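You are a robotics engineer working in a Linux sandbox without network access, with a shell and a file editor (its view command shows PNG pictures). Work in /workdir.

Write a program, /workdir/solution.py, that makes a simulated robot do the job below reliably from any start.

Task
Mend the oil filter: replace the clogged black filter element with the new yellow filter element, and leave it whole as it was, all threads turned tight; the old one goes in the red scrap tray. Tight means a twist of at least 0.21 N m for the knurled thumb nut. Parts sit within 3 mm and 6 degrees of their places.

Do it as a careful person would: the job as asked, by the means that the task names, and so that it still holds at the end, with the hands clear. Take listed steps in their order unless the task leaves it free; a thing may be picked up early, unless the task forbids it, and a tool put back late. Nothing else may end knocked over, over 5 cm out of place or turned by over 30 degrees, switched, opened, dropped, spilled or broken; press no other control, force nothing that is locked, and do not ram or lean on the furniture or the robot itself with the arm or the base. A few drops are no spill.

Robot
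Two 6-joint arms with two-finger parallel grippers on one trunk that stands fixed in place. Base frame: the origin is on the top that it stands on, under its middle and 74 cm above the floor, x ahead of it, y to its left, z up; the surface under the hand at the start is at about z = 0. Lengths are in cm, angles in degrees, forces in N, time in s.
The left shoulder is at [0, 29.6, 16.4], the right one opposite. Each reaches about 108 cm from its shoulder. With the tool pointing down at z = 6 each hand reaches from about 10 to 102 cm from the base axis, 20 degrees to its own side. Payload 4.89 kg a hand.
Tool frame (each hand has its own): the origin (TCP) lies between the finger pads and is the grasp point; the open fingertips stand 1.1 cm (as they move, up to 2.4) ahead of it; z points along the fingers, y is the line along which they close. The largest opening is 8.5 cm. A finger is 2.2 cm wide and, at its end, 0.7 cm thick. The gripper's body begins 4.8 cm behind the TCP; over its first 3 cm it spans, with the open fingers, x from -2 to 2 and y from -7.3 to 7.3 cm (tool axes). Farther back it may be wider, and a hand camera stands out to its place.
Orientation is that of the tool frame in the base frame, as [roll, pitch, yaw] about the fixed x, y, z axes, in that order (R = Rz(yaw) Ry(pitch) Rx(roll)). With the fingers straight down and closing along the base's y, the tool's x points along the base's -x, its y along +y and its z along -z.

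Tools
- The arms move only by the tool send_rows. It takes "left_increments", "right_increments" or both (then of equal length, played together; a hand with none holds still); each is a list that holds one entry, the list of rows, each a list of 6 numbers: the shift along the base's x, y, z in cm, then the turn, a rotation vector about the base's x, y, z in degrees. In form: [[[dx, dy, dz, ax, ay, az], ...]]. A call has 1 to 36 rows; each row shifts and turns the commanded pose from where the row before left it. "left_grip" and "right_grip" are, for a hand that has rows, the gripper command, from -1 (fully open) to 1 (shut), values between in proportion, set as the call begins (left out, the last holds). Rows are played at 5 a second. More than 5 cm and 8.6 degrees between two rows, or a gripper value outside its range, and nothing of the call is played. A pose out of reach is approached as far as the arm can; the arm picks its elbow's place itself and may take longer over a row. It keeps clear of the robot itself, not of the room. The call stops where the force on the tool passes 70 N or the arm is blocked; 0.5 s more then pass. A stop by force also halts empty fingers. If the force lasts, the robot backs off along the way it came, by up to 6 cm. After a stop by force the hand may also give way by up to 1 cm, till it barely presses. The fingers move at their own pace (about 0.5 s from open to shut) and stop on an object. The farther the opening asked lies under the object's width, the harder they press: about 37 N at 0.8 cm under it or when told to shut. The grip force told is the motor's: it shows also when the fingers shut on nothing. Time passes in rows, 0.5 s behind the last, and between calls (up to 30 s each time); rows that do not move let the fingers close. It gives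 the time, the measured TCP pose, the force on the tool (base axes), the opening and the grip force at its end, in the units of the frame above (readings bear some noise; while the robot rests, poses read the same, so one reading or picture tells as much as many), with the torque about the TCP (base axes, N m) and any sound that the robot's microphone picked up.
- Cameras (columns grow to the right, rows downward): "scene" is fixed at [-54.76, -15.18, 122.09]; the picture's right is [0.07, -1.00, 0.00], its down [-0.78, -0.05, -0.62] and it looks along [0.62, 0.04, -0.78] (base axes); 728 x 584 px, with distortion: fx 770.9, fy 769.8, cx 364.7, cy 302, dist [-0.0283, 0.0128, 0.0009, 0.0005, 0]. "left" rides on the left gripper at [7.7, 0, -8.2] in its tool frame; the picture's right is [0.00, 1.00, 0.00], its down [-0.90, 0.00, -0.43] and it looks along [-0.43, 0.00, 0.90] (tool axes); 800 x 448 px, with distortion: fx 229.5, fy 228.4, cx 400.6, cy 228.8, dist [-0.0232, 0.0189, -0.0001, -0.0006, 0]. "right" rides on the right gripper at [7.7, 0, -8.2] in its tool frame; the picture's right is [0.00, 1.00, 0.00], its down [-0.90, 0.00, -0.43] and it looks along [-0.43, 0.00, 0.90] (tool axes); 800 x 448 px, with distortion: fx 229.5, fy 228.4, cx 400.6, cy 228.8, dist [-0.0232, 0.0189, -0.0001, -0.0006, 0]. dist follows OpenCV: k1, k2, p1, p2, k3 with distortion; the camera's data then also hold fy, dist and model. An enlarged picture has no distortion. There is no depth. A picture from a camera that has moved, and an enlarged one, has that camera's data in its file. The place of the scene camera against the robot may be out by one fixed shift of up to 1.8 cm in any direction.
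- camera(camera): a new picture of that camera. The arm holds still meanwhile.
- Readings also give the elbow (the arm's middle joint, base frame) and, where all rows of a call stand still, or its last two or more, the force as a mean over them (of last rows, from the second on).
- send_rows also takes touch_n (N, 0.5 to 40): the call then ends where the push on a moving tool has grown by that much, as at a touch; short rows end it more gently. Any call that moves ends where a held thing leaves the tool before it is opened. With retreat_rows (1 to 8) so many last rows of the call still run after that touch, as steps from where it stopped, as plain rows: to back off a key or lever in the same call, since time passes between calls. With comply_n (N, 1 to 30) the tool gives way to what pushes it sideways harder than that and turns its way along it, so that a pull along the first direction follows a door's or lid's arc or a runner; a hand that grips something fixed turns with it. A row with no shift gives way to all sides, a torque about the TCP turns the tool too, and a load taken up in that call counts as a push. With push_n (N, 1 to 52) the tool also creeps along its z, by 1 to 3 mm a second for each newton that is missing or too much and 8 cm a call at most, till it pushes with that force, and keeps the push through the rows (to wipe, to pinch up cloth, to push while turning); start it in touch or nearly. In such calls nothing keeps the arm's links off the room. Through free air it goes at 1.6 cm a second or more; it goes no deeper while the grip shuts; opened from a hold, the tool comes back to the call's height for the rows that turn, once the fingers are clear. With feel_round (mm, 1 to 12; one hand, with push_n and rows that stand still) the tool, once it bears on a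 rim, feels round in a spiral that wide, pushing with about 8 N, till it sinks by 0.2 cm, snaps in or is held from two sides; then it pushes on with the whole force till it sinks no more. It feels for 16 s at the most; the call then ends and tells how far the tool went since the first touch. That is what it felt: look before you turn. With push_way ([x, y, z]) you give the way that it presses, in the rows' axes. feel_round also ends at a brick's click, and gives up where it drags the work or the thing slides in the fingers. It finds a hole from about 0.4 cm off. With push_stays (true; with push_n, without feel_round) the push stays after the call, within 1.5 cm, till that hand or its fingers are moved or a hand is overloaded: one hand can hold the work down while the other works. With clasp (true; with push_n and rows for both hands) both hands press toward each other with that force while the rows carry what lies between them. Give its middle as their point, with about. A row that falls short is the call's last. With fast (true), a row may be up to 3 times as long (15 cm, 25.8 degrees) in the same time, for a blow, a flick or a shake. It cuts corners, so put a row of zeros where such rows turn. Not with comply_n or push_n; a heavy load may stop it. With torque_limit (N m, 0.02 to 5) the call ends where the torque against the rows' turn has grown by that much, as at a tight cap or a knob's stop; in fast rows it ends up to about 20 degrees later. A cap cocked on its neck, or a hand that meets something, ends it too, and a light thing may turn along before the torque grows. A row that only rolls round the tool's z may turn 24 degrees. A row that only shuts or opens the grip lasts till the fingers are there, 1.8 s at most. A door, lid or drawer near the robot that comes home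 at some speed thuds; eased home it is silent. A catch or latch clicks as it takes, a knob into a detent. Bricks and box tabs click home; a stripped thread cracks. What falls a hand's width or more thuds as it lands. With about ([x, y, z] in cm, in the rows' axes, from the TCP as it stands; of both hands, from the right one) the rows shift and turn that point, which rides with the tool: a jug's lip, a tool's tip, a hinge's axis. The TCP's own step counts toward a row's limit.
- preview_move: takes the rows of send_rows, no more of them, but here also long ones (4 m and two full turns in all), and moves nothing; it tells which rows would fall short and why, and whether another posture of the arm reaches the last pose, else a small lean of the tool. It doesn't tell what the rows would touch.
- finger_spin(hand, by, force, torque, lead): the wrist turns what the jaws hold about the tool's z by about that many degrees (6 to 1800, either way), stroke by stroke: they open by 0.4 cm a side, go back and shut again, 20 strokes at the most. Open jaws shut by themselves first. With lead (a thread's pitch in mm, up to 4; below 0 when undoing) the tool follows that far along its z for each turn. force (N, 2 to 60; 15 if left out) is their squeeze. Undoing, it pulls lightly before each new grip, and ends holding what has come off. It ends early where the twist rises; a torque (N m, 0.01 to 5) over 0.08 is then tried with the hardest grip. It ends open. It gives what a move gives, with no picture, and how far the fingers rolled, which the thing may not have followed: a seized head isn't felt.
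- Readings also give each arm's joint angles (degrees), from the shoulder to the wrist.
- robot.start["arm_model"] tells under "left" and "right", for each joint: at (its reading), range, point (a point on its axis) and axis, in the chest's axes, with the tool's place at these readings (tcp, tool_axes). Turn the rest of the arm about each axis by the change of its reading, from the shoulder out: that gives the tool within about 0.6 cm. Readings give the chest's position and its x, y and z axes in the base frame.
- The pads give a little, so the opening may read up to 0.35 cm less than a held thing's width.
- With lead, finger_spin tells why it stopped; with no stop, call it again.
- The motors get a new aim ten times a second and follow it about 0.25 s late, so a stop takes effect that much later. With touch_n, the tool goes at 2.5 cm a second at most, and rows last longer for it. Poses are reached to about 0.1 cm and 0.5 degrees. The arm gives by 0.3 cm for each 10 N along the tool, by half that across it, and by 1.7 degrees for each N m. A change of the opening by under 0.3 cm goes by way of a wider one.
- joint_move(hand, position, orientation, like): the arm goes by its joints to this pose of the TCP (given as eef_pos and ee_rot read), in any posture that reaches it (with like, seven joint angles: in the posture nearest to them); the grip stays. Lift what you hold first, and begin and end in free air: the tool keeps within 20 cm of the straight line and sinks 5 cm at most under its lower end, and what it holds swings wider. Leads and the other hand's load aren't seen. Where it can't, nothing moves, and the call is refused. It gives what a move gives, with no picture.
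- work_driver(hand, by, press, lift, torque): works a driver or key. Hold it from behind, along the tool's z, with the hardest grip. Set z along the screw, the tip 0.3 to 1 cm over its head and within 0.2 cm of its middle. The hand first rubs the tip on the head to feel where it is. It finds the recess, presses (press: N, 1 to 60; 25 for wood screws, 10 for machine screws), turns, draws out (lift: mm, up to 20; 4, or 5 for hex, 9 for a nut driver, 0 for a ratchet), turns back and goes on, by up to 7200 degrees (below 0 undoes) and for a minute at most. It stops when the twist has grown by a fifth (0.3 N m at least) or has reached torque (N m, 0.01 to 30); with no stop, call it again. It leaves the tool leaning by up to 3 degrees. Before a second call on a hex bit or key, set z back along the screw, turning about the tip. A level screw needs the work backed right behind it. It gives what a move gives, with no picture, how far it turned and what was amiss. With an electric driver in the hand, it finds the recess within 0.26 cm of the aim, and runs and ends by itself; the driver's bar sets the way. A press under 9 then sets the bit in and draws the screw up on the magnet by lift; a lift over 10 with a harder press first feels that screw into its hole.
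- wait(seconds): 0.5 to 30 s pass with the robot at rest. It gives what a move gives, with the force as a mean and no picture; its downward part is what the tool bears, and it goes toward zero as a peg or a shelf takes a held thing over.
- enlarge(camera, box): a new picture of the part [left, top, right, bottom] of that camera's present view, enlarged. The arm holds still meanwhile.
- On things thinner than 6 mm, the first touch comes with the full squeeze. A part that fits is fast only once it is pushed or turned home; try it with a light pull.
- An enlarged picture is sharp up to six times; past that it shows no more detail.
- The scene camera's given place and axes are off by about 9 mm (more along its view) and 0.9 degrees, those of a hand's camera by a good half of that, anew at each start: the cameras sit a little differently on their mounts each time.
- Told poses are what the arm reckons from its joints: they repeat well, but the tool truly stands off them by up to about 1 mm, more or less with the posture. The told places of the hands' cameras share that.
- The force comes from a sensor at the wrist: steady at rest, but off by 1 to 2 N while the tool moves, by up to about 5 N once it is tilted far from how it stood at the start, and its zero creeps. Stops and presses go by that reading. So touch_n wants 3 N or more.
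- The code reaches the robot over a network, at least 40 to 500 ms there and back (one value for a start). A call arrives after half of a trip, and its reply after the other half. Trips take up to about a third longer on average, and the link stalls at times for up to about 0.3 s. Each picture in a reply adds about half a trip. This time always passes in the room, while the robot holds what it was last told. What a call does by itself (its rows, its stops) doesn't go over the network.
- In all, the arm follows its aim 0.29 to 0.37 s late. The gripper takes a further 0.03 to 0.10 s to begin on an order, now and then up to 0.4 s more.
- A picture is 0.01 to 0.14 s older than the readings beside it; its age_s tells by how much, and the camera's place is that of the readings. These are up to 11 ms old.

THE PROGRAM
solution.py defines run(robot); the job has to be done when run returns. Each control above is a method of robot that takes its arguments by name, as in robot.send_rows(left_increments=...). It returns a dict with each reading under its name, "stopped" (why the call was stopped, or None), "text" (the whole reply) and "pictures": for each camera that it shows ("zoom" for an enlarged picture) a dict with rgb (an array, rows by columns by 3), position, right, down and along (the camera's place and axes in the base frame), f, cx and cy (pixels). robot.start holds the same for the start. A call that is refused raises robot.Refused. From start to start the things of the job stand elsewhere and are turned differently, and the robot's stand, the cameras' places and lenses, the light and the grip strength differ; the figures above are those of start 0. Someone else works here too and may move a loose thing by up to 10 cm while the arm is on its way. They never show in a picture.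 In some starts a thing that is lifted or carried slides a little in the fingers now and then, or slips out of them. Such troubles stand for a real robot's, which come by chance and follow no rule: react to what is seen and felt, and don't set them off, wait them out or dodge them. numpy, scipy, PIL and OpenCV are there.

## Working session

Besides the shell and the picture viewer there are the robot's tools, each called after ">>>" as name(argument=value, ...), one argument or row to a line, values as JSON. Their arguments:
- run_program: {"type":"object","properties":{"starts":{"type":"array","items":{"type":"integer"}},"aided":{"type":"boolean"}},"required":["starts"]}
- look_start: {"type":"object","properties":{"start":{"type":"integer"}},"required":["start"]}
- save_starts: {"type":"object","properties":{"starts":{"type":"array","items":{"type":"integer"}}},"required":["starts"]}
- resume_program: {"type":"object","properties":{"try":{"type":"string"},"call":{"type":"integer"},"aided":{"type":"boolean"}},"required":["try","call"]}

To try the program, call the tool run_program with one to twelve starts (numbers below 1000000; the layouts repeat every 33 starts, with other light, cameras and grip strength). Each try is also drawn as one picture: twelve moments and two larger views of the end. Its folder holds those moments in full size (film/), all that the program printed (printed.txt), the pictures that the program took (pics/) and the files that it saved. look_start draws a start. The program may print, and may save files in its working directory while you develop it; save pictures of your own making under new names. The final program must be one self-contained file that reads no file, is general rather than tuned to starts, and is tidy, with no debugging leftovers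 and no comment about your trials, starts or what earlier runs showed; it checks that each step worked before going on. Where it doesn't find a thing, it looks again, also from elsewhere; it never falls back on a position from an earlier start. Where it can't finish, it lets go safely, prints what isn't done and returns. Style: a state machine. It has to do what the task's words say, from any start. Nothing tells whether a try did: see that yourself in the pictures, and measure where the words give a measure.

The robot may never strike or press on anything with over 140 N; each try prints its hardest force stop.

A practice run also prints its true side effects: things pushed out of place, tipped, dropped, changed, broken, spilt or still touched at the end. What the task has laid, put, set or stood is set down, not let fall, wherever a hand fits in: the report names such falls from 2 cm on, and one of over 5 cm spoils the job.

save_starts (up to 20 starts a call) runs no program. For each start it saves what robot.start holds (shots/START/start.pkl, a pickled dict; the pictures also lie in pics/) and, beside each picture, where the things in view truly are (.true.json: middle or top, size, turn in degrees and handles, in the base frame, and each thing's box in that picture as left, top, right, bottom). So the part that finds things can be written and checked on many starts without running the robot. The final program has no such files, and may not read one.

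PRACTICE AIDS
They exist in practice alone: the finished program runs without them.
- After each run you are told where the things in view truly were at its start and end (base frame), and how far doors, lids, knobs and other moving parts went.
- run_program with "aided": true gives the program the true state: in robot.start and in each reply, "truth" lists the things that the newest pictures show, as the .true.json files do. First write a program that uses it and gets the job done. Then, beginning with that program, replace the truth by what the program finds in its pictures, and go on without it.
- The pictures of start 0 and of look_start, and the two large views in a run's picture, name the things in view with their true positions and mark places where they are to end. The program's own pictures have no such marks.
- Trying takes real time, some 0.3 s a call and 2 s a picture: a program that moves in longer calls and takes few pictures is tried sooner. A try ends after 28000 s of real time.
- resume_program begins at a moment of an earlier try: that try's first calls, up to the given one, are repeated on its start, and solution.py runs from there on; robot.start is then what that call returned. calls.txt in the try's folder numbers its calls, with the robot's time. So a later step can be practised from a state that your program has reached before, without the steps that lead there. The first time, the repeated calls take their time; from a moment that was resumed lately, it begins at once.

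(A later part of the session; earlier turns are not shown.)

```bash
cd /workdir && wc -l src/*.py && cat dev/build.sh
```

```text
  179 src/10_body.py
  186 src/20_hand.py
  358 src/30_see.py
  288 src/40_bench.py
  224 src/50_eyes.py
  403 src/60_work.py
  153 src/70_job.py
 1791 total
#!/bin/sh
cd /workdir; cat src/[1-7]0_*.py > solution.py; [ "$1" = dev ] && cat dev/spy.py >> solution.py; python3 -c "import ast;ast.parse(open('/workdir/solution.py').read())"; wc -l solution.py
```

```bash
cd /workdir && cat src/10_body.py src/20_hand.py
```

```text
"""Replace the element of the oil filter.

The right hand undoes the thumb nut, lifts the housing, scraps the old element,
fits the new one and closes the filter again.  The left hand fetches whatever
lies too near the right arm's base.  Lengths are in cm, angles in degrees.
A pose is [x, y, z, yaw, pitch, roll]; with all angles zero the fingers point
down and close along y, and the hand's camera stands out toward -x.
"""
from collections import Counter, namedtuple

import cv2
import numpy as np
from scipy import ndimage
from scipy.optimize import least_squares
from scipy.spatial.distance import cdist
from scipy.spatial.transform import Rotation

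UP = np.array([0.0, 0.0, 1.0])
HAND_DOWN = np.diag([-1.0, 1.0, -1.0])

# The robot.
SHOULDER_Z, UPPER_ARM, FOREARM, WRIST, TOOL = 16.4, 42.5, 39.2, 10.0, 24.2
UPPER_OFFSET, FORE_OFFSET, WRIST_OFFSET = 13.8, 0.7, 13.4
WRIST_RANGE = 168.0
ARM_MARGIN, OWN_MARGIN = 2.4, 2.3
FULL_OPEN = 8.5
FINGER_TIP, FINGER_HALF, FINGER_THICK = 2.4, 1.1, 0.7
MAST_FOOT = 5.0
FELL_SHORT = "it fell short"


class Trouble(Exception):
    """A step did not work out; the job looks again and goes on from there."""


def unit(v):
    return v / np.linalg.norm(v, axis=-1, keepdims=True)


def wrap(angle):
    return (angle + 180.0) % 360.0 - 180.0


def pose(xy, z, yaw, pitch=0.0, roll=0.0):
    return np.array([xy[0], xy[1], z, yaw, pitch, roll], float)


def raised(p, dz):
    return p + np.array([0, 0, dz, 0, 0, 0])


def axes_of(p):
    """The tool's axes (as columns) at one pose or many."""
    return Rotation.from_euler("ZYX", np.asarray(p)[..., 3:], degrees=True).as_matrix() @ HAND_DOWN


def turn_of(p):
    """The turn that takes a thing from upright to pose p."""
    return axes_of(p) @ HAND_DOWN


def angles_of(axes):
    return Rotation.from_matrix(axes @ HAND_DOWN).as_euler("ZYX", degrees=True)


def between(a, b, step=2.0, turn=8.0):
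    """Poses from a (left out) to b, no farther apart than step and turn."""
    count = max(1, np.linalg.norm(b[:3] - a[:3]) / step, np.linalg.norm(b[3:] - a[3:]) / turn)
    return np.linspace(a, b, int(np.ceil(count)) + 1)[1:]


def apart(a, b):
    """How far two places are from each other, seen from above."""
    return np.linalg.norm(np.asarray(a)[..., :2] - np.asarray(b)[..., :2], axis=-1)


def chain(a, b, radius, count):
    """Balls (x, y, z, radius) in a row from a to b."""
    centres = np.moveaxis(np.linspace(np.asarray(a, float), np.asarray(b, float), count), 0, -2)
    return np.concatenate([centres, np.full(centres.shape[:-1] + (1,), radius)], -1)


def gap(balls, others):
    """Least distance between each set of balls (n, m, 4) and the balls others (k, 4)."""
    if not len(others):
        return np.full(len(balls), np.inf)
    flat = balls.reshape(-1, 4)
    nearest = (cdist(flat[:, :3], others[:, :3]) - others[:, 3]).min(1) - flat[:, 3]
    return nearest.reshape(len(balls), -1).min(1)


MAST = np.vstack([chain([-1.2, 0, 11.6], [-15, 0, 75], 2.3, 28),
                  chain([-9, -1.4, 11], [4.2, -1.4, 11], 1.5, 8),
                  chain([-9, 1.4, 11], [4.2, 1.4, 11], 1.5, 8),
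                  chain([0, 0, 1], [-1, 0, 6], MAST_FOOT, 3),
                  chain([-14, -2.5, 84], [-14, 2.5, 84], 7.0, 3)])


def gripper_balls(opening):
    """The gripper and its camera as balls in the tool frame; the last eight are the fingers."""
    half = opening / 2
    balls = [chain([0, -3, -6.8], [0, 3, -6.8], 2.0, 4),
             chain([0, 0, -10.5], [0, 0, -TOOL - 2], 4.0, 7),
             chain([8.0, 0, -9.0], [5.0, 0, -12.0], 2.2, 3)]
    balls += [chain([0, side * (half + 1.6), -3.6], [0, side * (4.9 + half / 4), -6.4 - half / 2], 1.5, 3)
              for side in (-1, 1)]
    balls += [chain([0, side * (half + 0.3), 1.2], [0, side * (half + 0.6), -2.4], 1.2, 4) for side in (-1, 1)]
    return np.vstack(balls)


class Linkage:
    """Where the links of one arm lie for given poses of its tool."""

    def __init__(self, base, side):
        self.base = np.array([base[0], base[1], SHOULDER_Z])
        self.side = side

    def facing(self, p):
        """The direction in which the arm faces for the pose or poses p."""
        wrist = p[..., :3] - TOOL * axes_of(p)[..., 2] - self.base
        sine = WRIST_OFFSET / np.maximum(np.hypot(wrist[..., 0], wrist[..., 1]), WRIST_OFFSET)
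        bearing = wrap(np.degrees(np.arctan2(wrist[..., 1], wrist[..., 0])) - 60 * self.side) + 60 * self.side
        return bearing - self.side * np.degrees(np.arcsin(sine))

    def unwound(self, p):
        """The same pose, with the yaw that the wrist's joint can reach."""
        p = np.array(p, float)
        facing = self.facing(p)
        p[..., 3] = facing + wrap(p[..., 3] - facing)
        return p

    def rest_pose(self, facing):
        """Folded up high over its own base, above the way of the other arm."""
        ahead = np.array([np.cos(np.radians(facing)), np.sin(np.radians(facing)), 0])
        return pose(self.base + 25 * ahead + self.side * WRIST_OFFSET * np.cross(UP, ahead), 64, facing)

    def balls(self, poses, opening):
        """Balls of the inner links, the forearm and the hand, and which poses are in reach."""
        axes = axes_of(poses)
        facing = self.facing(poses)
        ahead = np.stack([np.cos(np.radians(facing)), np.sin(np.radians(facing)), 0 * facing], -1)
        inward = self.side * np.cross(UP, ahead)
        wrist = poses[:, :3] - TOOL * axes[:, :, 2]
        link = unit(np.cross(axes[:, :, 2], self.side * inward))
        knee = wrist - WRIST * link
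        out, high = ((knee - self.base) * ahead).sum(1), knee[:, 2] - SHOULDER_Z
        span = np.hypot(out, high)
        cosine = (UPPER_ARM ** 2 + span ** 2 - FOREARM ** 2) / (2 * UPPER_ARM * span)
        lean = np.arctan2(out, high) - np.arccos(np.clip(cosine, -1, 1))
        elbow = self.base + UPPER_ARM * (np.sin(lean)[:, None] * ahead + np.cos(lean)[:, None] * UP)
        base = np.broadcast_to(self.base, elbow.shape)
        fore_end = knee - (WRIST_OFFSET - FORE_OFFSET) * inward
        inner = np.concatenate([
            chain(base - 17 * UP, base - 15 * UP, 7.7, 2), chain(base - 10 * UP, base + UP, 6.2, 4),
            chain(base, base + (UPPER_OFFSET + 1) * inward, 6.6, 6),
            chain(base + UPPER_OFFSET * inward, elbow + UPPER_OFFSET * inward, 5.2, 13)], 1)
        middle = np.concatenate([chain(elbow + (UPPER_OFFSET + 1) * inward, elbow, 6.6, 5),
                                 chain(elbow, fore_end, 4.5, 13)], 1)
        grip = gripper_balls(opening)
        grip = np.concatenate([poses[:, None, :3] + np.einsum("nij,mj->nmi", axes, grip[:, :3]),
                               np.broadcast_to(grip[:, 3:], (len(poses), len(grip), 1))], 2)
        hand = np.concatenate([chain(fore_end - 2 * inward, knee, 4.4, 5),
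                               chain(knee - 2 * link, wrist, 4.4, 5), grip], 1)
        reach = ((span > 17) & (span < UPPER_ARM + FOREARM - 2) & (((wrist - self.base) * ahead).sum(1) > 8)
                 & (np.abs(poses[:, 3] - facing) < WRIST_RANGE))
        return inner, middle, hand, reach

    def as_obstacle(self, p):
        """The whole arm at pose p, with the margin that the other arm keeps from it."""
        return np.concatenate(self.balls(p[None], FULL_OPEN)[:3], 1)[0] + [0, 0, 0, ARM_MARGIN]

    def clearance(self, poses, opening, obstacles):
        """For each pose, how far the arm keeps from the obstacles, the table and itself."""
        inner, middle, hand, reach = self.balls(np.atleast_2d(poses), opening)
        own = (np.linalg.norm(hand[:, :, None, :3] - inner[:, None, :, :3], axis=3)
               - hand[:, :, None, 3] - inner[:, None, :, 3]).min((1, 2))
        moving = np.concatenate([inner[:, 6:], middle, hand], 1)
        table = (moving[:, :-8, 2] - moving[:, :-8, 3]).min(1) + 1.0
        return np.where(reach, np.min([3 * (own - OWN_MARGIN), table, gap(moving, obstacles)], 0), -10.0)


class Hand:
    """One arm: its moves, its readings and its camera.

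    load is the part that it carries, and grasp the part's pose as seen from the hand.
    """

    def __init__(self, robot, name):
        self.robot, self.name = robot, name
        base = np.add(robot.start["arm_model"][name]["point"][0], robot.start["chest position"])
        self.links = Linkage(base, 1 if name == "right" else -1)
        self.reading = robot.start
        self.aim = self.measured()
        self.opening = FULL_OPEN
        self.resting = None
        self.mount = np.zeros(6)
        self.white = np.ones(3)
        self.load = None
        self.grasp = None

    def read(self, what):
        return np.array(self.reading[f"{self.name}_{what}"], float)

    def measured(self):
        axes = Rotation.from_euler("xyz", self.read("ee_rot"), degrees=True).as_matrix()
        return self.links.unwound(np.r_[self.read("eef_pos"), angles_of(axes)])

    def balls(self):
        return self.links.as_obstacle(self.aim)

    def play(self, poses, opening=None, pause=0, still=0, **options):
        """Go through the poses; returns why the arm stopped short, or None.

        pause and still are rows at rest before and after the move.
        """
        poses = [self.aim] * pause + list(poses)
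        poses = np.array([self.aim] + poses + poses[-1:] * still)
        if opening is not None:
            options[f"{self.name}_grip"] = 1 - 2 * opening / FULL_OPEN
            self.opening = opening or self.opening
        axes = axes_of(poses)
        turns = Rotation.from_matrix(axes[1:] @ axes[:-1].transpose(0, 2, 1)).as_rotvec(degrees=True)
        rows = np.hstack([np.diff(poses[:, :3], axis=0), turns]).round(6)
        for part in np.array_split(np.arange(len(rows)), -(-len(rows) // 36)):
            self.reading = self.robot.send_rows(**{f"{self.name}_increments": [rows[part].tolist()]}, **options)
            options.pop(f"{self.name}_grip", None)
            stopped = self.reading["stopped"]
            self.aim = poses[part[-1] + 1]
            if not stopped and self.is_behind():
                self.rest()
            if stopped or self.is_behind():
                self.aim = self.measured()
                return stopped or FELL_SHORT
        return None

    def is_behind(self):
        return np.abs(self.measured() - self.aim)[:3].max() > 1.0

    def follow(self, poses, **options):
        """Go through poses that have to be reached; an arm that is stopped backs off along its way."""
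        way = np.array([self.aim, *poses])
        stopped = self.play(poses, **options)
        if stopped:
            if "blocked" in stopped:
                reached = np.linalg.norm(way - self.aim, axis=1).argmin()
                self.play(between(self.aim, way[max(reached - 2, 0)]))
            raise Trouble(f"the {self.name} arm stopped: {stopped}")

    def move(self, goal):
        self.follow(between(self.aim, goal, 3.0))

    def settle(self, goal, within=0.04):
        """Move to goal and trim off what the joints' friction leaves over."""
        self.move(goal)
        for _ in range(3):
            error = goal - self.measured()
            if (np.abs(error) < (within, within, 0.15, 2.0, 0.35, 0.35)).all():
                break
            self.move(self.aim + 0.9 * error)
        self.aim = goal

    def feel(self, dz, force=4.0, step=0.5):
        """Move up or down till something is felt; returns whether it was."""
        return self.play(between(self.aim, raised(self.aim, dz), step), touch_n=force) is not None

    def open(self, opening):
        self.play([self.aim], opening=min(opening, FULL_OPEN))
        self.load = None

    def shut(self):
        self.play([self.aim], opening=0)
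        self.opening = float(self.read("grip_width"))
        return self.opening

    def rest(self):
        """Stand still for a moment and take fresh readings."""
        self.reading = self.robot.wait(seconds=0.5)

    def rise_to(self, z):
        self.move(np.r_[self.aim[:2], z, self.aim[3:]])

    def work_free(self, z):
        """Rise gently to z, edging outward where the arm's own shoulder is in the way; returns what stopped it."""
        for _ in range(3):
            stopped = self.play(between(self.aim, raised(self.aim, z - self.aim[2]), 1.0), touch_n=10)
            if stopped != FELL_SHORT:
                return stopped
            outward = np.r_[2.5 * unit(self.aim[:2] - self.links.base[:2]), 0, 0, 0, 0]
            self.play(between(self.aim, self.aim + outward, 1.0), touch_n=5)
        return None

    def route(self, goal, obstacles):
        """A clear way to goal: straight if possible, else by one point in between."""
        start = self.aim

        def way(*points):
            legs = zip((start,) + points, points + (goal,))
            return np.vstack([between(a, b, 3.0) for a, b in legs])

        ends = self.links.clearance(np.array([start, goal]), self.opening, obstacles).min()
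        enough = min(2.0, ends - 0.3)
        ways = [way()]
        spots = [(x, y) for x in range(14, 45, 6) for y in range(-36, 31, 6)]
        spots.sort(key=lambda xy: np.linalg.norm(xy - start[:2]) + np.linalg.norm(xy - goal[:2]))
        for xy in spots:
            middle = np.r_[xy, (start[2:] + goal[2:]) / 2]
            ways += [way(middle), way(np.r_[middle[:3], start[3:]], np.r_[middle[:3], goal[3:]])]
        best, best_clearance = None, min(0.0, enough)
        for poses in ways:
            clearance = self.links.clearance(poses, self.opening, obstacles).min()
            if clearance > best_clearance:
                best, best_clearance = poses, clearance
            if clearance >= enough:
                break
        if best is None:
            raise Trouble(f"no clear way for the {self.name} arm")
        return best

    def note_grasp(self, p):
        """Note that the load is at pose p just now."""
        now = self.measured()
        axis = turn_of(p)[:, 2] @ turn_of(now)
        self.grasp = np.r_[(p[:3] - now[:3]) @ turn_of(now), np.degrees(np.arctan2(axis[0], axis[2]))]

    def load_pose(self):
        now = self.measured()
        return np.r_[now[:3] + turn_of(now) @ self.grasp[:3], now[3], now[4] + self.grasp[3], now[5]]

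    def pose_for(self, p):
        """The hand's pose that brings its load to pose p."""
        goal = pose(p, p[2], p[3], wrap(p[4] - self.grasp[3]))
        goal[:3] -= turn_of(goal) @ self.grasp[:3]
        return goal

    def view(self):
        """A new picture, in which the fingers and the load are marked as blocking the view."""
        view = View(self.robot.camera(camera=self.name)["pictures"][self.name], self.mount, self.white)
        now, half = self.measured(), self.opening / 2 + 1.2
        fingers = np.array([[x, side * y, z] for side in (-1, 1)
                            for x, y, z in ((1.2, half, FINGER_TIP), (2, 7.5, -4.8), (-20, 7.5, -4.8))])
        view.hide(now[:3] + fingers @ axes_of(now).T)
        if self.load:
            view.hide(np.vstack(self.load.shape.points(self.load_pose())))
        return view

    def close_view(self, shape, *poses):
        """An enlarged picture of a thing that is at about one of these poses."""
        whole = self.whole_view()
        pixels = whole.project(np.vstack([piece for p in poses for piece in shape.points(p)]))
        least = np.array([40, 36])
        half = np.maximum(np.ptp(pixels, axis=0) / 2 + 1.3 / whole.pixel_size(poses[0]), least)
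        middle = np.clip((pixels.min(0) + pixels.max(0)) / 2, least, whole.size - least)
        box = np.clip(np.r_[middle - half, middle + half], 0, np.tile(whole.size, 2))
        reply = self.robot.enlarge(camera=self.name, box=[int(v) for v in box])
        return View(reply["pictures"]["zoom"], self.mount, self.white)

    def whole_view(self):
        """The geometry of the camera's present view, without a picture."""
        start, picture = self.robot.start, dict(self.robot.start["pictures"][self.name])
        then = Rotation.from_euler("xyz", start[f"{self.name}_ee_rot"], degrees=True).as_matrix()
        now = self.measured()
        turn = axes_of(now) @ then.T
        picture["position"] = now[:3] + turn @ (picture["position"] - np.array(start[f"{self.name}_eef_pos"]))
        picture.update({axis: turn @ picture[axis] for axis in ("right", "down", "along")})
        return View(picture, self.mount, self.white)
```

```bash
cd /workdir && cat src/40_bench.py src/50_eyes.py
```

```text
# The bench. At TRAVEL_Z the fingers pass over the filter. A clearance of ROOMY is ample, one under NO_ROOM too small.
TRAVEL_Z = 19.8
STUD_TIP = 13.2
RIM_Z = 5.0
PLATE_RADIUS = 8.6
TABLE_DEPTH = 88.0
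TRAY_FLOOR = 0.4
TRAY_HALF = np.array([6.2, 7.2])
YAWS = np.arange(-180.0, 180.0, 15.0)
ROOMY, NO_ROOM = 2.0, -0.3
REST_FACINGS = {"left": (-45, -60, -75, -90), "right": (45, 60, 75, 90, -60, -75, -90)}
FILTER, TABLE, HAND, LOST = "on the filter", "on the table", "in a hand", "not found"

Stance = namedtuple("Stance", "goal other_facing room merit")


def pad_at(point, yaw, lean):
    """The pose that has the point as far inside the finger pads as the table under their tips allows."""
    grip = pose(point, point[2], yaw, lean)
    cosine, sine, height = np.cos(np.radians(lean)), np.sin(np.radians(abs(lean))), point[2] - 0.25
    from_side = min(height / (cosine + sine), FINGER_HALF)
    from_tip = min((height - from_side * sine) / cosine, FINGER_TIP - 0.3)
    grip[:3] -= axes_of(grip) @ (np.sign(-lean) * (FINGER_HALF - from_side), 0, FINGER_TIP - from_tip)
    return grip


def tips_on(point, yaw, pitch, roll):
    """The pose that has the lowest edge of the shut fingers' tips on the point."""
    p = pose(point, point[2], yaw, pitch, roll)
    axes = axes_of(p)
    p[:3] -= axes @ np.r_[-np.sign(axes[2, :2].round(3)) * (FINGER_HALF, FINGER_THICK), FINGER_TIP]
    return p


def set_down_pitch(held_at):
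    """The pitch at which to set down a part that has this pitch in the fingers: upright if the hand can lean so."""
    return next((pitch for pitch in (0, 90, -90) if -50 < wrap(pitch - held_at) < 62), 180)


class Part:
    """A part of the filter, and where it is thought to be.

    grip is how far above its middle the TCP takes it, and seat the height of its middle when fitted.
    bulk is how far above its middle its widest stretch is centred; it is 0 where both ends are alike.
    least holds the support and the likeness that it must have in a picture to count as seen.
    The pitch of its pose is 0 when it stands, 90 when it lies and 180 when it is upside down.
    slack is how much of their safety margins the fingers give up to get at it in a corner,
    and misses counts the vain attempts to take it up or to place it.
    """

    def __init__(self, name, shape, radius, height, grip, seat, least):
        self.name, self.shape, self.least = name, shape, least
        self.radius, self.height, self.grip, self.seat = radius, height, grip, seat
        widths = apart(shape.pieces[0], (0, 0))
        self.bulk = shape.pieces[0][widths > widths.max() - 0.02, 2].mean().round(2)
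        self.place, self.pose = FILTER, None
        self.slack, self.misses = 0.0, 0

    @property
    def opening(self):
        return min(2 * self.radius + 2.4 - self.slack, FULL_OPEN)

    def upright(self):
        return abs(self.pose[4]) < 20

    def top(self):
        return np.vstack(self.shape.points(self.pose))[:, 2].max()

    def middle(self, pitch):
        """How high its middle is above what it rests on, at this pitch."""
        return self.radius if abs(abs(pitch) - 90) < 45 else self.height / 2

    def propped(self, p):
        """Whether at pose p it does not rest level on the table."""
        return p[4] % 90 != 0 or 0 < abs(p[2] - self.middle(p[4])) < 3

    def rests(self):
        """The ways in which it may rest on the table, as (height of its middle, yaw, pitch)."""
        turns = [(0, 0)] + [(yaw, 90) for yaw in range(0, 360, 45)] + [(0, 180)] * bool(self.bulk)
        return [(self.middle(pitch), yaw, pitch) for yaw, pitch in turns]

    def turned_over(self, p):
        """The poses that are most easily mistaken for pose p: end for end, with the bulk where it was."""
        middle, yaw, pitch = p[:3] + 2 * self.bulk * turn_of(p)[:, 2], wrap(p[3] + 180), wrap(180 - p[4])
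        return [pose(middle, z, yaw, pitch) for z in (middle[2], self.middle(pitch))]

    def balls(self):
        half = max(self.height / 2 - 0.6 * self.radius, 0) * turn_of(self.pose)[:, 2]
        return chain(self.pose[:3] - half, self.pose[:3] + half, self.radius + 0.2, 3)

    def grips_from_above(self, p):
        """Poses at which a hand that points straight down takes it, when it stands at pose p."""
        return np.array([pose(p, p[2] + self.grip, yaw) for yaw in YAWS])

    def grips(self, p):
        """All poses at which a hand may take it at pose p, and what each costs.

        A hand that leans toward a fallen part's top end can stand it up; any other only moves it.
        """
        if abs(p[4]) < 20:
            grips = np.array([pose(p, p[2] + self.grip, yaw, lean) for lean in (0, -12, -22) for yaw in YAWS])
            return grips, 0.04 * np.abs(grips[:, 4])
        if abs(p[4]) > 160:
            point = p[:3] + max(self.height / 2 - FINGER_TIP, 0) * UP
            grips = np.array([pad_at(point, yaw, lean) for lean in (45, 55, -35) for yaw in YAWS])
            return grips, np.zeros(len(grips))
        point = p[:3] + self.height / 10 * turn_of(p)[:, 2]
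        ways = [(p[3] + turn, lean, set_down_pitch(sign * p[4] - lean))
                for turn, sign in ((0, 1), (180, -1)) for lean in (-45, -32, -18, 0, 18, 32, 45, 58)]
        ways = [(yaw, lean, 1.4 * (pitch != 0) + 0.005 * abs(lean)) for yaw, lean, pitch in ways if pitch != 180]
        return np.array([pad_at(point, yaw, lean) for yaw, lean, _ in ways]), np.array(ways)[:, 2]


class Bench:
    """What stands where, and how the arms get about among it."""

    def __init__(self, robot):
        self.right, self.left = Hand(robot, "right"), Hand(robot, "left")
        self.nut = Part("thumb nut", NUT_SHAPE, 1.6, 1.7, 1.65, 12.85, (0.8, 0.15))
        self.housing = Part("housing", HOUSING_SHAPE, 2.9, 7.8, 0.9, 8.1, (0.5, 0.4))
        self.old = Part("old element", Shape("black", *ELEMENT_PIECES), 2.2, 5.8, 1.9, 7.1, (0.7, 0.0))
        self.new = Part("new element", Shape("yellow", *ELEMENT_PIECES), 2.2, 5.8, 1.9, 7.1, (0.7, 0.25))
        self.new.place = LOST
        self.parts = [self.nut, self.housing, self.old, self.new]
        self.stud = self.tray = None
        self.leaflet = self.wall = np.zeros((0, 4))
        self.taken_spots = []
        self.dice = np.random.default_rng(0)

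    def other(self, hand):
        return self.left if hand is self.right else self.right

    def obstacles(self, skip=None):
        """All that stands on the table as balls, but for the part or the FILTER's column to skip."""
        balls = [self.leaflet, self.wall]
        balls += [part.balls() for part in self.parts if part.place == TABLE and part is not skip]
        if self.stud is not None:
            balls.append(np.c_[turned((6.0, 0.8))[::4] + (*self.stud, 0), np.full(12, 2.5)])
            if skip != FILTER:
                radius = 0.3 + max([0.5] + [part.radius for part in self.parts if part.place == FILTER])
                balls += [chain((*self.stud, RIM_Z), (*self.stud, STUD_TIP + 0.7 - radius), radius, 7),
                          [[*self.stud, RIM_Z - 2.8, 3.5]]]
        if self.tray is not None:
            corners = TRAY_SHAPE.points(self.tray)[0][[1, 3, 7, 5]] - 1.0 * UP
            balls += [chain(a, b, 1.0, 7) for a, b in zip(corners, np.roll(corners, 1, 0))]
        balls = np.vstack(balls)
        if isinstance(skip, Part):
            balls[np.linalg.norm(balls[:, :3] - skip.pose[:3], axis=1) < 10, 3] -= skip.slack
        return np.vstack([MAST, balls])

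    def clearances(self, hand, goals, opening, skip=None, onward=0.0):
        """The room that the arm has when it comes down to each goal, for each way that the other arm may face.

        onward is a shift by which the hand goes on from the goal.
        """
        other = self.other(hand)
        goals = hand.links.unwound(goals)
        tops = goals.copy()
        tops[:, 2] = np.maximum(tops[:, 2], TRAVEL_Z + 1)
        ways = np.vstack([*np.linspace(tops, goals, 7), goals + onward])
        among_things = hand.links.clearance(ways, opening, self.obstacles(skip))
        moving = np.concatenate(hand.links.balls(ways, opening)[:3], 1)
        from_other = [gap(moving, other.links.as_obstacle(other.links.rest_pose(facing)))
                      for facing in REST_FACINGS[other.name]]
        return np.minimum(among_things, from_other).reshape(len(from_other), -1, len(goals)).min(1)

    def stance(self, hand, goals, opening, skip=None, cost=0.0, onward=0.0):
        """The best of the goals to come down to from above."""
        other = self.other(hand)
        facings, goals = np.array(REST_FACINGS[other.name]), hand.links.unwound(goals)
        room = self.clearances(hand, goals, opening, skip, onward)
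        merit = np.where(room < NO_ROOM, room - 10, np.minimum(room, ROOMY + 0.6)) - cost
        score = merit - 0.001 * np.abs(goals[:, 3] - hand.aim[3]) - 0.4 * (facings != other.resting)[:, None]
        way, best = np.unravel_index(score.argmax(), score.shape)
        return Stance(goals[best], facings[way], room[way, best], merit[way, best])

    def take_stance(self, hand, stance):
        """Put the other arm out of the way and go to above the stance's goal; returns that goal."""
        goal = stance.goal
        if stance.room < NO_ROOM:
            raise Trouble(f"no room for the {hand.name} hand")
        self.park(self.other(hand), stance.other_facing)
        self.travel(hand, np.r_[goal[:2], max(goal[2], self.travel_height(hand, goal)), goal[3:]])
        return goal

    def hover(self, hand, goals, opening, skip=None, cost=0.0):
        """Go to above the best of the goals, and return that goal."""
        return self.take_stance(hand, self.stance(hand, goals, opening, skip, cost))

    @staticmethod
    def travel_height(hand, p):
        """How high the hand must be, turned as at pose p, to pass over the filter with its load."""
        if not hand.load:
            return TRAVEL_Z
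        reach = np.linalg.norm(hand.grasp[:3]) + np.hypot(hand.load.radius, hand.load.height / 2) * (abs(p[4]) > 5)
        return max(TRAVEL_Z, STUD_TIP + 1.5 + max(reach, hand.load.height / 2 - hand.grasp[2]))

    def travel(self, hand, goal):
        """Go to a pose that lies above all the work, by a clear way."""
        if hand.resting is not None:
            side = hand.links.side
            self.park(hand, side * float(np.clip(side * hand.links.facing(goal), 45, 75)))
            hand.resting = None
        if goal[2] > hand.aim[2] + 0.3 and hand.aim[2] < TRAVEL_Z + 3:
            hand.rise_to(min(goal[2], TRAVEL_Z + 3))
        hand.follow(hand.route(goal, np.vstack([self.obstacles(), self.other(hand).balls()])))

    def park(self, hand, facing):
        """Fold the arm up over its own base, facing this way."""
        if facing == hand.resting:
            return
        side, first = hand.links.side, hand.resting
        if first is None:
            first = side * np.clip(side * hand.links.facing(hand.aim), 45 if hand is self.left else -20, 75)
        facings = np.linspace(first, facing, int(abs(facing - first) / 6) + 2)
        swing = [hand.links.rest_pose(angle) for angle in facings]
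        self.make_way(self.other(hand), np.vstack([hand.links.as_obstacle(p) for p in swing]))
        if hand.resting is None:
            self.travel(hand, swing[0])
        hand.resting = None
        if facing != first:
            hand.follow(swing[1:])
        hand.resting = facing

    def make_way(self, hand, space):
        """Draw a working arm back, if it has to, till it is clear of this space."""
        if hand.resting is not None or gap(hand.balls()[None], space)[0] + ARM_MARGIN > 0:
            return
        level = np.r_[hand.aim[:2], max(hand.aim[2], self.travel_height(hand, hand.aim)), hand.aim[3:]]
        goals = hand.links.unwound([level + (x, y, 0, 0, 0, 0) for x in range(-10, 31, 5) for y in range(-30, 31, 5)])
        room = hand.links.clearance(goals, hand.opening, np.vstack([self.obstacles(), space]))
        self.travel(hand, goals[(apart(goals, level) - 100 * np.minimum(room, ROOMY)).argmin()])

    @staticmethod
    def set_downs(hand, xy, z, pitch=0.0):
        """Poses of the hand that bring its load's middle to this place, at this pitch."""
        return np.array([hand.pose_for(pose(xy, z, yaw, pitch)) for yaw in YAWS])

    def behind_leaflet(self, eye, p):
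        """Whether the leaflet stands between two places."""
        return gap(chain(eye[:3], p[:3], 0, 40)[None], self.leaflet)[0] < -0.5

    def in_sight(self, eye, p):
        """Whether a place is on the table, and not hidden by the leaflet."""
        return 0 < gap(np.array([[[*p[:3], 0]]]), self.wall)[0] < TABLE_DEPTH and not self.behind_leaflet(eye, p)

    def spots_for(self, part):
        """Free places for the part, the roomiest near the filter first."""
        things = np.vstack([self.obstacles()] + [[*arm.links.base[:2], 0, 12] for arm in (self.left, self.right)]
                           + [[*self.stud, 0, PLATE_RADIUS - 2], [*self.tray[:2], 0, TRAY_HALF[1]]]
                           + [[*xy, 0, 0] for xy in self.taken_spots])
        things = things[things[:, 2] < 16]
        spots = np.mgrid[8:52:2.0, -36:30:2.0].reshape(2, -1).T
        room = (cdist(spots, things[:, :2]) - things[:, 3]).min(1) - part.radius
        order = np.argsort(0.3 * apart(spots, self.stud) + np.maximum(7 - room, 0) + 2 * np.maximum(4 - room, 0))
        return [xy for xy in spots[order][room[order] > 1.5] if not self.behind_leaflet((*self.stud, 3), (*xy, 3))]

    def free_spot(self, hand, pitch):
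        """A place where the hand can set its load down at this pitch and the right hand can take it on.

        Returns it with the poses of the hand that will do there.
        """
        part = hand.load
        z = part.middle(pitch)
        spots, most, best = self.spots_for(part), 0.3, None
        for xy in spots[:30] + spots[30:330:3]:
            goals = self.set_downs(hand, xy, z, pitch)
            room = self.clearances(hand, goals, part.opening).max(0)
            if pitch:
                for index in np.flatnonzero(room > most):
                    retakes, cost = part.grips(pose(xy, z, YAWS[index], pitch))
                    room[index] = min(room[index], self.stance(self.right, retakes[cost < 1], part.opening).room)
            elif room.max() > most:
                retakes = part.grips_from_above(pose(xy, z, 0))
                room = np.minimum(room, self.stance(self.right, retakes, part.opening).room)
            if room.max() > most:
                most, best = room.max() + 0.2, (xy, goals[room > min(room.max(), ROOMY) - 0.2])
            if most > ROOMY + 0.5:
                break
        if best is None:
            raise Trouble(f"no free place for the {part.name}")
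        return best

    def in_tray(self, part):
        inward = (part.pose[:3] - self.tray[:3]) @ turn_of(self.tray)
        return part.place == TABLE and (np.abs(inward[:2]) < TRAY_HALF - 1.5).all()


# Where the hand looks from: the stations (x, y) of the first survey, and the lookouts (x, y, yaw) of a search.
STATIONS = ((32, -22), (34, 4), (21, -9))
LOOKOUTS = ((22, -6, 0), (30, -22, 0), (34, 6, 0), (30, -12, 180), (24, 8, 180), (20, -14, 90), (24, 0, -90),
            (28, -26, 90), (34, -4, 90))
LOOKOUT_Z = 40.0
TRAY_RESTS = [(1.4, yaw, 0) for yaw in (0, 45, 90, 135)]

Fit = namedtuple("Fit", "score shows pose")


class Lookout(Bench):
    """Finds the things on the bench and keeps track of them."""

    def views_from_everywhere(self, hand, near=None):
        """The view from where the hand is, then from above the place near, then from all the lookouts."""
        yield hand.view()
        lookouts = [pose((x, y), LOOKOUT_Z, yaw) for x, y, yaw in LOOKOUTS]
        if near is not None:
            lookouts[:0] = [pose(near, LOOKOUT_Z - 8, hand.aim[3] + turn) for turn in (180, 90, -90)]
        for lookout in lookouts:
            goals = lookout + np.outer([0, -30, 30], [0, 0, 0, 1, 0, 0])
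            if self.stance(hand, goals, hand.opening).room > 1:
                self.hover(hand, goals, hand.opening, cost=np.array([0, 0.2, 0.2]))
                yield hand.view()

    def examine(self, hand, part, guesses=None):
        """Look closely for the part at one of these poses; notes its pose and returns whether it shows.

        The part is taken to rest level, unless it fits the picture clearly better when propped up.
        Which way round it rests is told from where its narrow end shows. The mast's foot may hide some of it.
        """
        guesses = [part.pose] if guesses is None else guesses
        view = hand.close_view(part.shape, *guesses)

        def fits_from(guess, propped):
            tilted = 20 < abs(guess[4]) < 160
            if self.threaded(part, guess):
                spread = np.array([0.25, 0.25, 0.4, 0, 3 * propped, 3 * propped])
            else:
                spread = np.array([0.5, 0.5, 0.3 * propped, 8 * tilted, 5 * propped, 0])
            for start in (guess, part.shape.rough_fit(view, guess, 3 * spread)):
                p = part.shape.fine_fit(view, start, spread)
                support, likeness = part.shape.support(view, p), part.shape.likeness(view, p)
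                least = part.least[0] * (0.65 if np.hypot(*p[:2]) < MAST_FOOT + part.radius - 0.5 else 1)
                shows = support > least and likeness > part.least[1] and p[2] > part.middle(p[4]) - 0.6
                yield Fit(support + likeness / 2 + shows - 0.15 * propped, shows, p)

        def best_from(poses):
            fits = sorted((fit for p in poses for fit in fits_from(p, part.propped(p))), key=lambda fit: -fit.score)
            fits += [fit for level in fits[:4:3] for fit in fits_from(level.pose, True)]
            return max(fits, key=lambda fit: fit.score)

        def right_way_round(fit):
            rests_on_table = abs(fit.pose[2] - part.middle(fit.pose[4])) < 0.25
            return fit.shows, part.shape.end_evidence(view, fit.pose) + 15 * rests_on_table

        best = best_from(guesses)
        if part.bulk and not self.threaded(part, best.pose):
            best = max(best, best_from(part.turned_over(best.pose)), key=right_way_round)
        if best.shows:
            part.pose = best.pose
        return best.shows

    def threaded(self, part, p):
        """Whether at pose p the part has the stud through its hole."""
        return -1 < p[2] - part.seat < 3.3 and abs(p[4]) < 20 and apart(p, self.stud) < 0.9

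    def along_stud(self, part):
        return [pose(self.stud, part.seat + dz, 0) for dz in ((0.6, 0, 1.2) if part is self.nut else (1.1, 0, 2.2))]

    def perches(self, part):
        """Where a part may have come to rest that fell on the filter: on the stud, on the rim or hooked on."""
        perches = self.along_stud(part)
        for yaw in YAWS[::2]:
            way = np.array([np.cos(np.radians(yaw)), np.sin(np.radians(yaw))])
            perches += [pose(self.stud + (part.radius + 0.9) * way, RIM_Z + part.height / 2, 0),
                        pose(self.stud + (part.radius + 0.5) * way, RIM_Z + part.radius, yaw + 90, 90)]
            perches += [pose(self.stud + 2.8 * way, STUD_TIP, yaw, 42)] * (part is self.housing)
        return perches

    def on_stud(self, hand, part):
        """Look whether the part is on the stud, and note it if so."""
        last = part.pose
        if self.examine(hand, part, self.along_stud(part)) and self.threaded(part, part.pose):
            part.place = FILTER
            return True
        part.pose = last
        return False

    def shows_twice(self, hand, part, guesses):
        """Whether the part shows at one of these poses, and at the same place once more after a step aside."""
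        last, here = part.pose, hand.aim
        if not self.examine(hand, part, guesses):
            return False
        steps = [here + (x, y, 0, 0, 0, 0) for x, y in ((4, 0), (-4, 0), (0, 4), (0, -4))]
        obstacles = np.vstack([self.obstacles(), self.other(hand).balls()])
        first, part.pose = part.pose, last
        hand.move(steps[hand.links.clearance(np.array(steps), hand.opening, obstacles).argmax()])
        again = self.examine(hand, part, [first]) and apart(part.pose, first) < 0.6 and self.in_sight(here, part.pose)
        if not again:
            part.pose = last
        hand.move(here)
        return again

    def likely_poses(self, part, view):
        """Sets of poses at which to look closely for a part that this view may show."""
        covered = any(other.place == FILTER and other.seat >= part.seat for other in self.parts)
        if not covered and part.pose is not None and apart(part.pose, self.stud) < 12:
            yield self.perches(part)
        tried = []
        for score, p in part.shape.sightings([view], part.rests(), 20):
            if score < 0.35 or len(tried) == 3:
                return
            if all(apart(p, earlier) > 3 for earlier in tried) and self.in_sight(view.position, p):
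                tried.append(p)
                yield [p] + [pose(p, *rest) for rest in part.rests()]

    def find(self, hand, part):
        """Look for a part that is not where it was."""
        part.place = LOST
        for view in self.views_from_everywhere(hand, part.pose):
            if any(self.shows_twice(hand, part, guesses) for guesses in self.likely_poses(part, view)):
                part.place = FILTER if self.threaded(part, part.pose) else TABLE
                return
        raise Trouble(f"the {part.name} is nowhere to be seen")

    def find_tray(self, hand):
        """Find the scrap tray, or see whether it still stands where it did."""
        for view in self.views_from_everywhere(hand):
            sightings = TRAY_SHAPE.sightings([view], TRAY_RESTS, 25)
            if self.tray is not None:
                again = TRAY_SHAPE.rough_fit(view, self.tray, (2, 2, 0, 10, 0, 0))
                sightings.append((TRAY_SHAPE.likeness(view, again) + 0.02, again))
            score, tray = max(sightings, key=lambda sighting: sighting[0], default=(0, None))
            if score > 0.8:
                self.tray = tray
                return
        raise Trouble("the scrap tray is nowhere to be seen")

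    def measure_grasp(self, hand):
        """See how the load sits in the fingers."""
        part, expected = hand.load, hand.load_pose()
        view = hand.close_view(part.shape, expected)
        for slide in [(0, 0, dz, 0, tilt, 0) for dz in (0, -0.9, -1.8) for tilt in (0, -12, 12)]:
            fit = part.shape.fine_fit(view, expected + slide, (0.25, 0.1, 0.4, 0, 4, 0))
            if abs(fit[4] - expected[4]) < 2.5:
                fit = part.shape.fine_fit(view, np.r_[fit[:4], expected[4:]], (0.1, 0.06, 0.1, 0, 0, 0))
            if part.shape.support(view, fit) > part.least[0] and part.shape.likeness(view, fit) > part.least[1]:
                hand.note_grasp(fit)
                return True
        if hand.read("grip_width") < 2 * part.radius - 0.8:
            raise Trouble(f"the {part.name} has slipped out")
        return False

    def survey(self):
        """Find the filter, the tray and the new element, and the leaflet and the wall behind them."""
        hand, views = self.right, []
        self.park(self.left, -60)
        for xy in STATIONS:
            self.travel(hand, pose(xy, LOOKOUT_Z, 0))
            views.append(hand.view())
            hand.move(hand.aim + (0, 4, 0, 0, 0, 0))
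            views.append(hand.view())
        hand.white = colour_cast(views[-1].picture)
        views = [View(view.picture, hand.mount, hand.white) for view in views]
        self.map_leaflet(views)
        self.find_filter(hand)
        for part in (self.nut, self.housing, self.old):
            part.pose = pose(self.stud, part.seat, 0)
        score, self.tray = max(TRAY_SHAPE.sightings(views, TRAY_RESTS, 25), key=lambda s: s[0], default=(0, None))
        if score < 0.6:
            self.tray = None
            self.find_tray(hand)
        for score, p in self.new.shape.sightings(views, self.new.rests()[:1])[:1]:
            if score > 0.5:
                self.new.place, self.new.pose = TABLE, p
        for view in views:
            view.hide((self.leaflet[:, None, :3] + turned((4, 0), (4, 3))[::6]).reshape(-1, 3))
        self.wall = wall_behind(views, self.stud, (self.leaflet[:, :2] - self.stud).sum(0))
        if self.new.place == LOST:
            self.find(hand, self.new)

    def find_filter(self, hand):
        """Find the place at which the housing shows with the nut on top."""
        for view in self.views_from_everywhere(hand):
            for score, p in HOUSING_SHAPE.sightings([view], [(self.housing.seat, 0, 0)])[:2]:
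                self.stud = p[:2]
                if (score > 0.4 and not self.behind_leaflet(view.position, p)
                        and self.examine(hand, self.nut, [pose(p, self.nut.seat, 0)])):
                    self.stud = self.nut.pose[:2]
                    return
        raise Trouble("the filter is nowhere to be seen")

    def map_leaflet(self, views):
        """Map the leaflet from pairs of views, to keep the arms off it and to ignore its drawings."""
        marks = np.vstack([marks_in_space(*pair) for pair in zip(views[::2], views[1::2])])
        robot = np.vstack([MAST, self.left.balls()])
        apart_from_robot = gap(np.c_[marks, np.zeros(len(marks))][:, None], robot) > 3
        self.leaflet = sheet_through(marks[apart_from_robot & (marks[:, 2] > 2) & (marks[:, 2] < 35)])

    def views_round_nut(self, hand):
        """Close views of the nut on the filter from all sides and two heights."""
        views = []
        around = [self.nut.pose + (x, y, 0, 0, 0, 0) for x in (-1, 1) for y in (-1, 1)]
        facing = hand.links.facing(pose(self.stud, TRAVEL_Z, 0))
        for turn, z, aside in ((140, 24, 3), (50, 18.5, 0), (-50, 24, -3), (-140, 18.5, 0)):
            goals = np.array([pose(self.stud, z, yaw) for yaw in YAWS])
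            goals[:, :2] += aside * axes_of(goals)[:, :2, 1]
            goal = self.hover(hand, goals, hand.opening, cost=0.01 * np.abs(wrap(YAWS - facing - turn)))
            hand.move(goal)
            if not views:
                hand.white = colour_cast(hand.view().picture)
            views.append(hand.close_view(NUT_SHAPE, *around))
        return views

    def learn_camera(self, hand, views, sway):
        """Work out from views of the nut how the hand's camera really sits."""
        mount, place, support = calibrate(NUT_SHAPE, views, pose(self.stud, self.nut.seat, 0), sway)
        if support < 0.7:
            raise Trouble(f"the {hand.name} camera's views of the nut do not agree")
        hand.mount = mount
        return place[:2]
```

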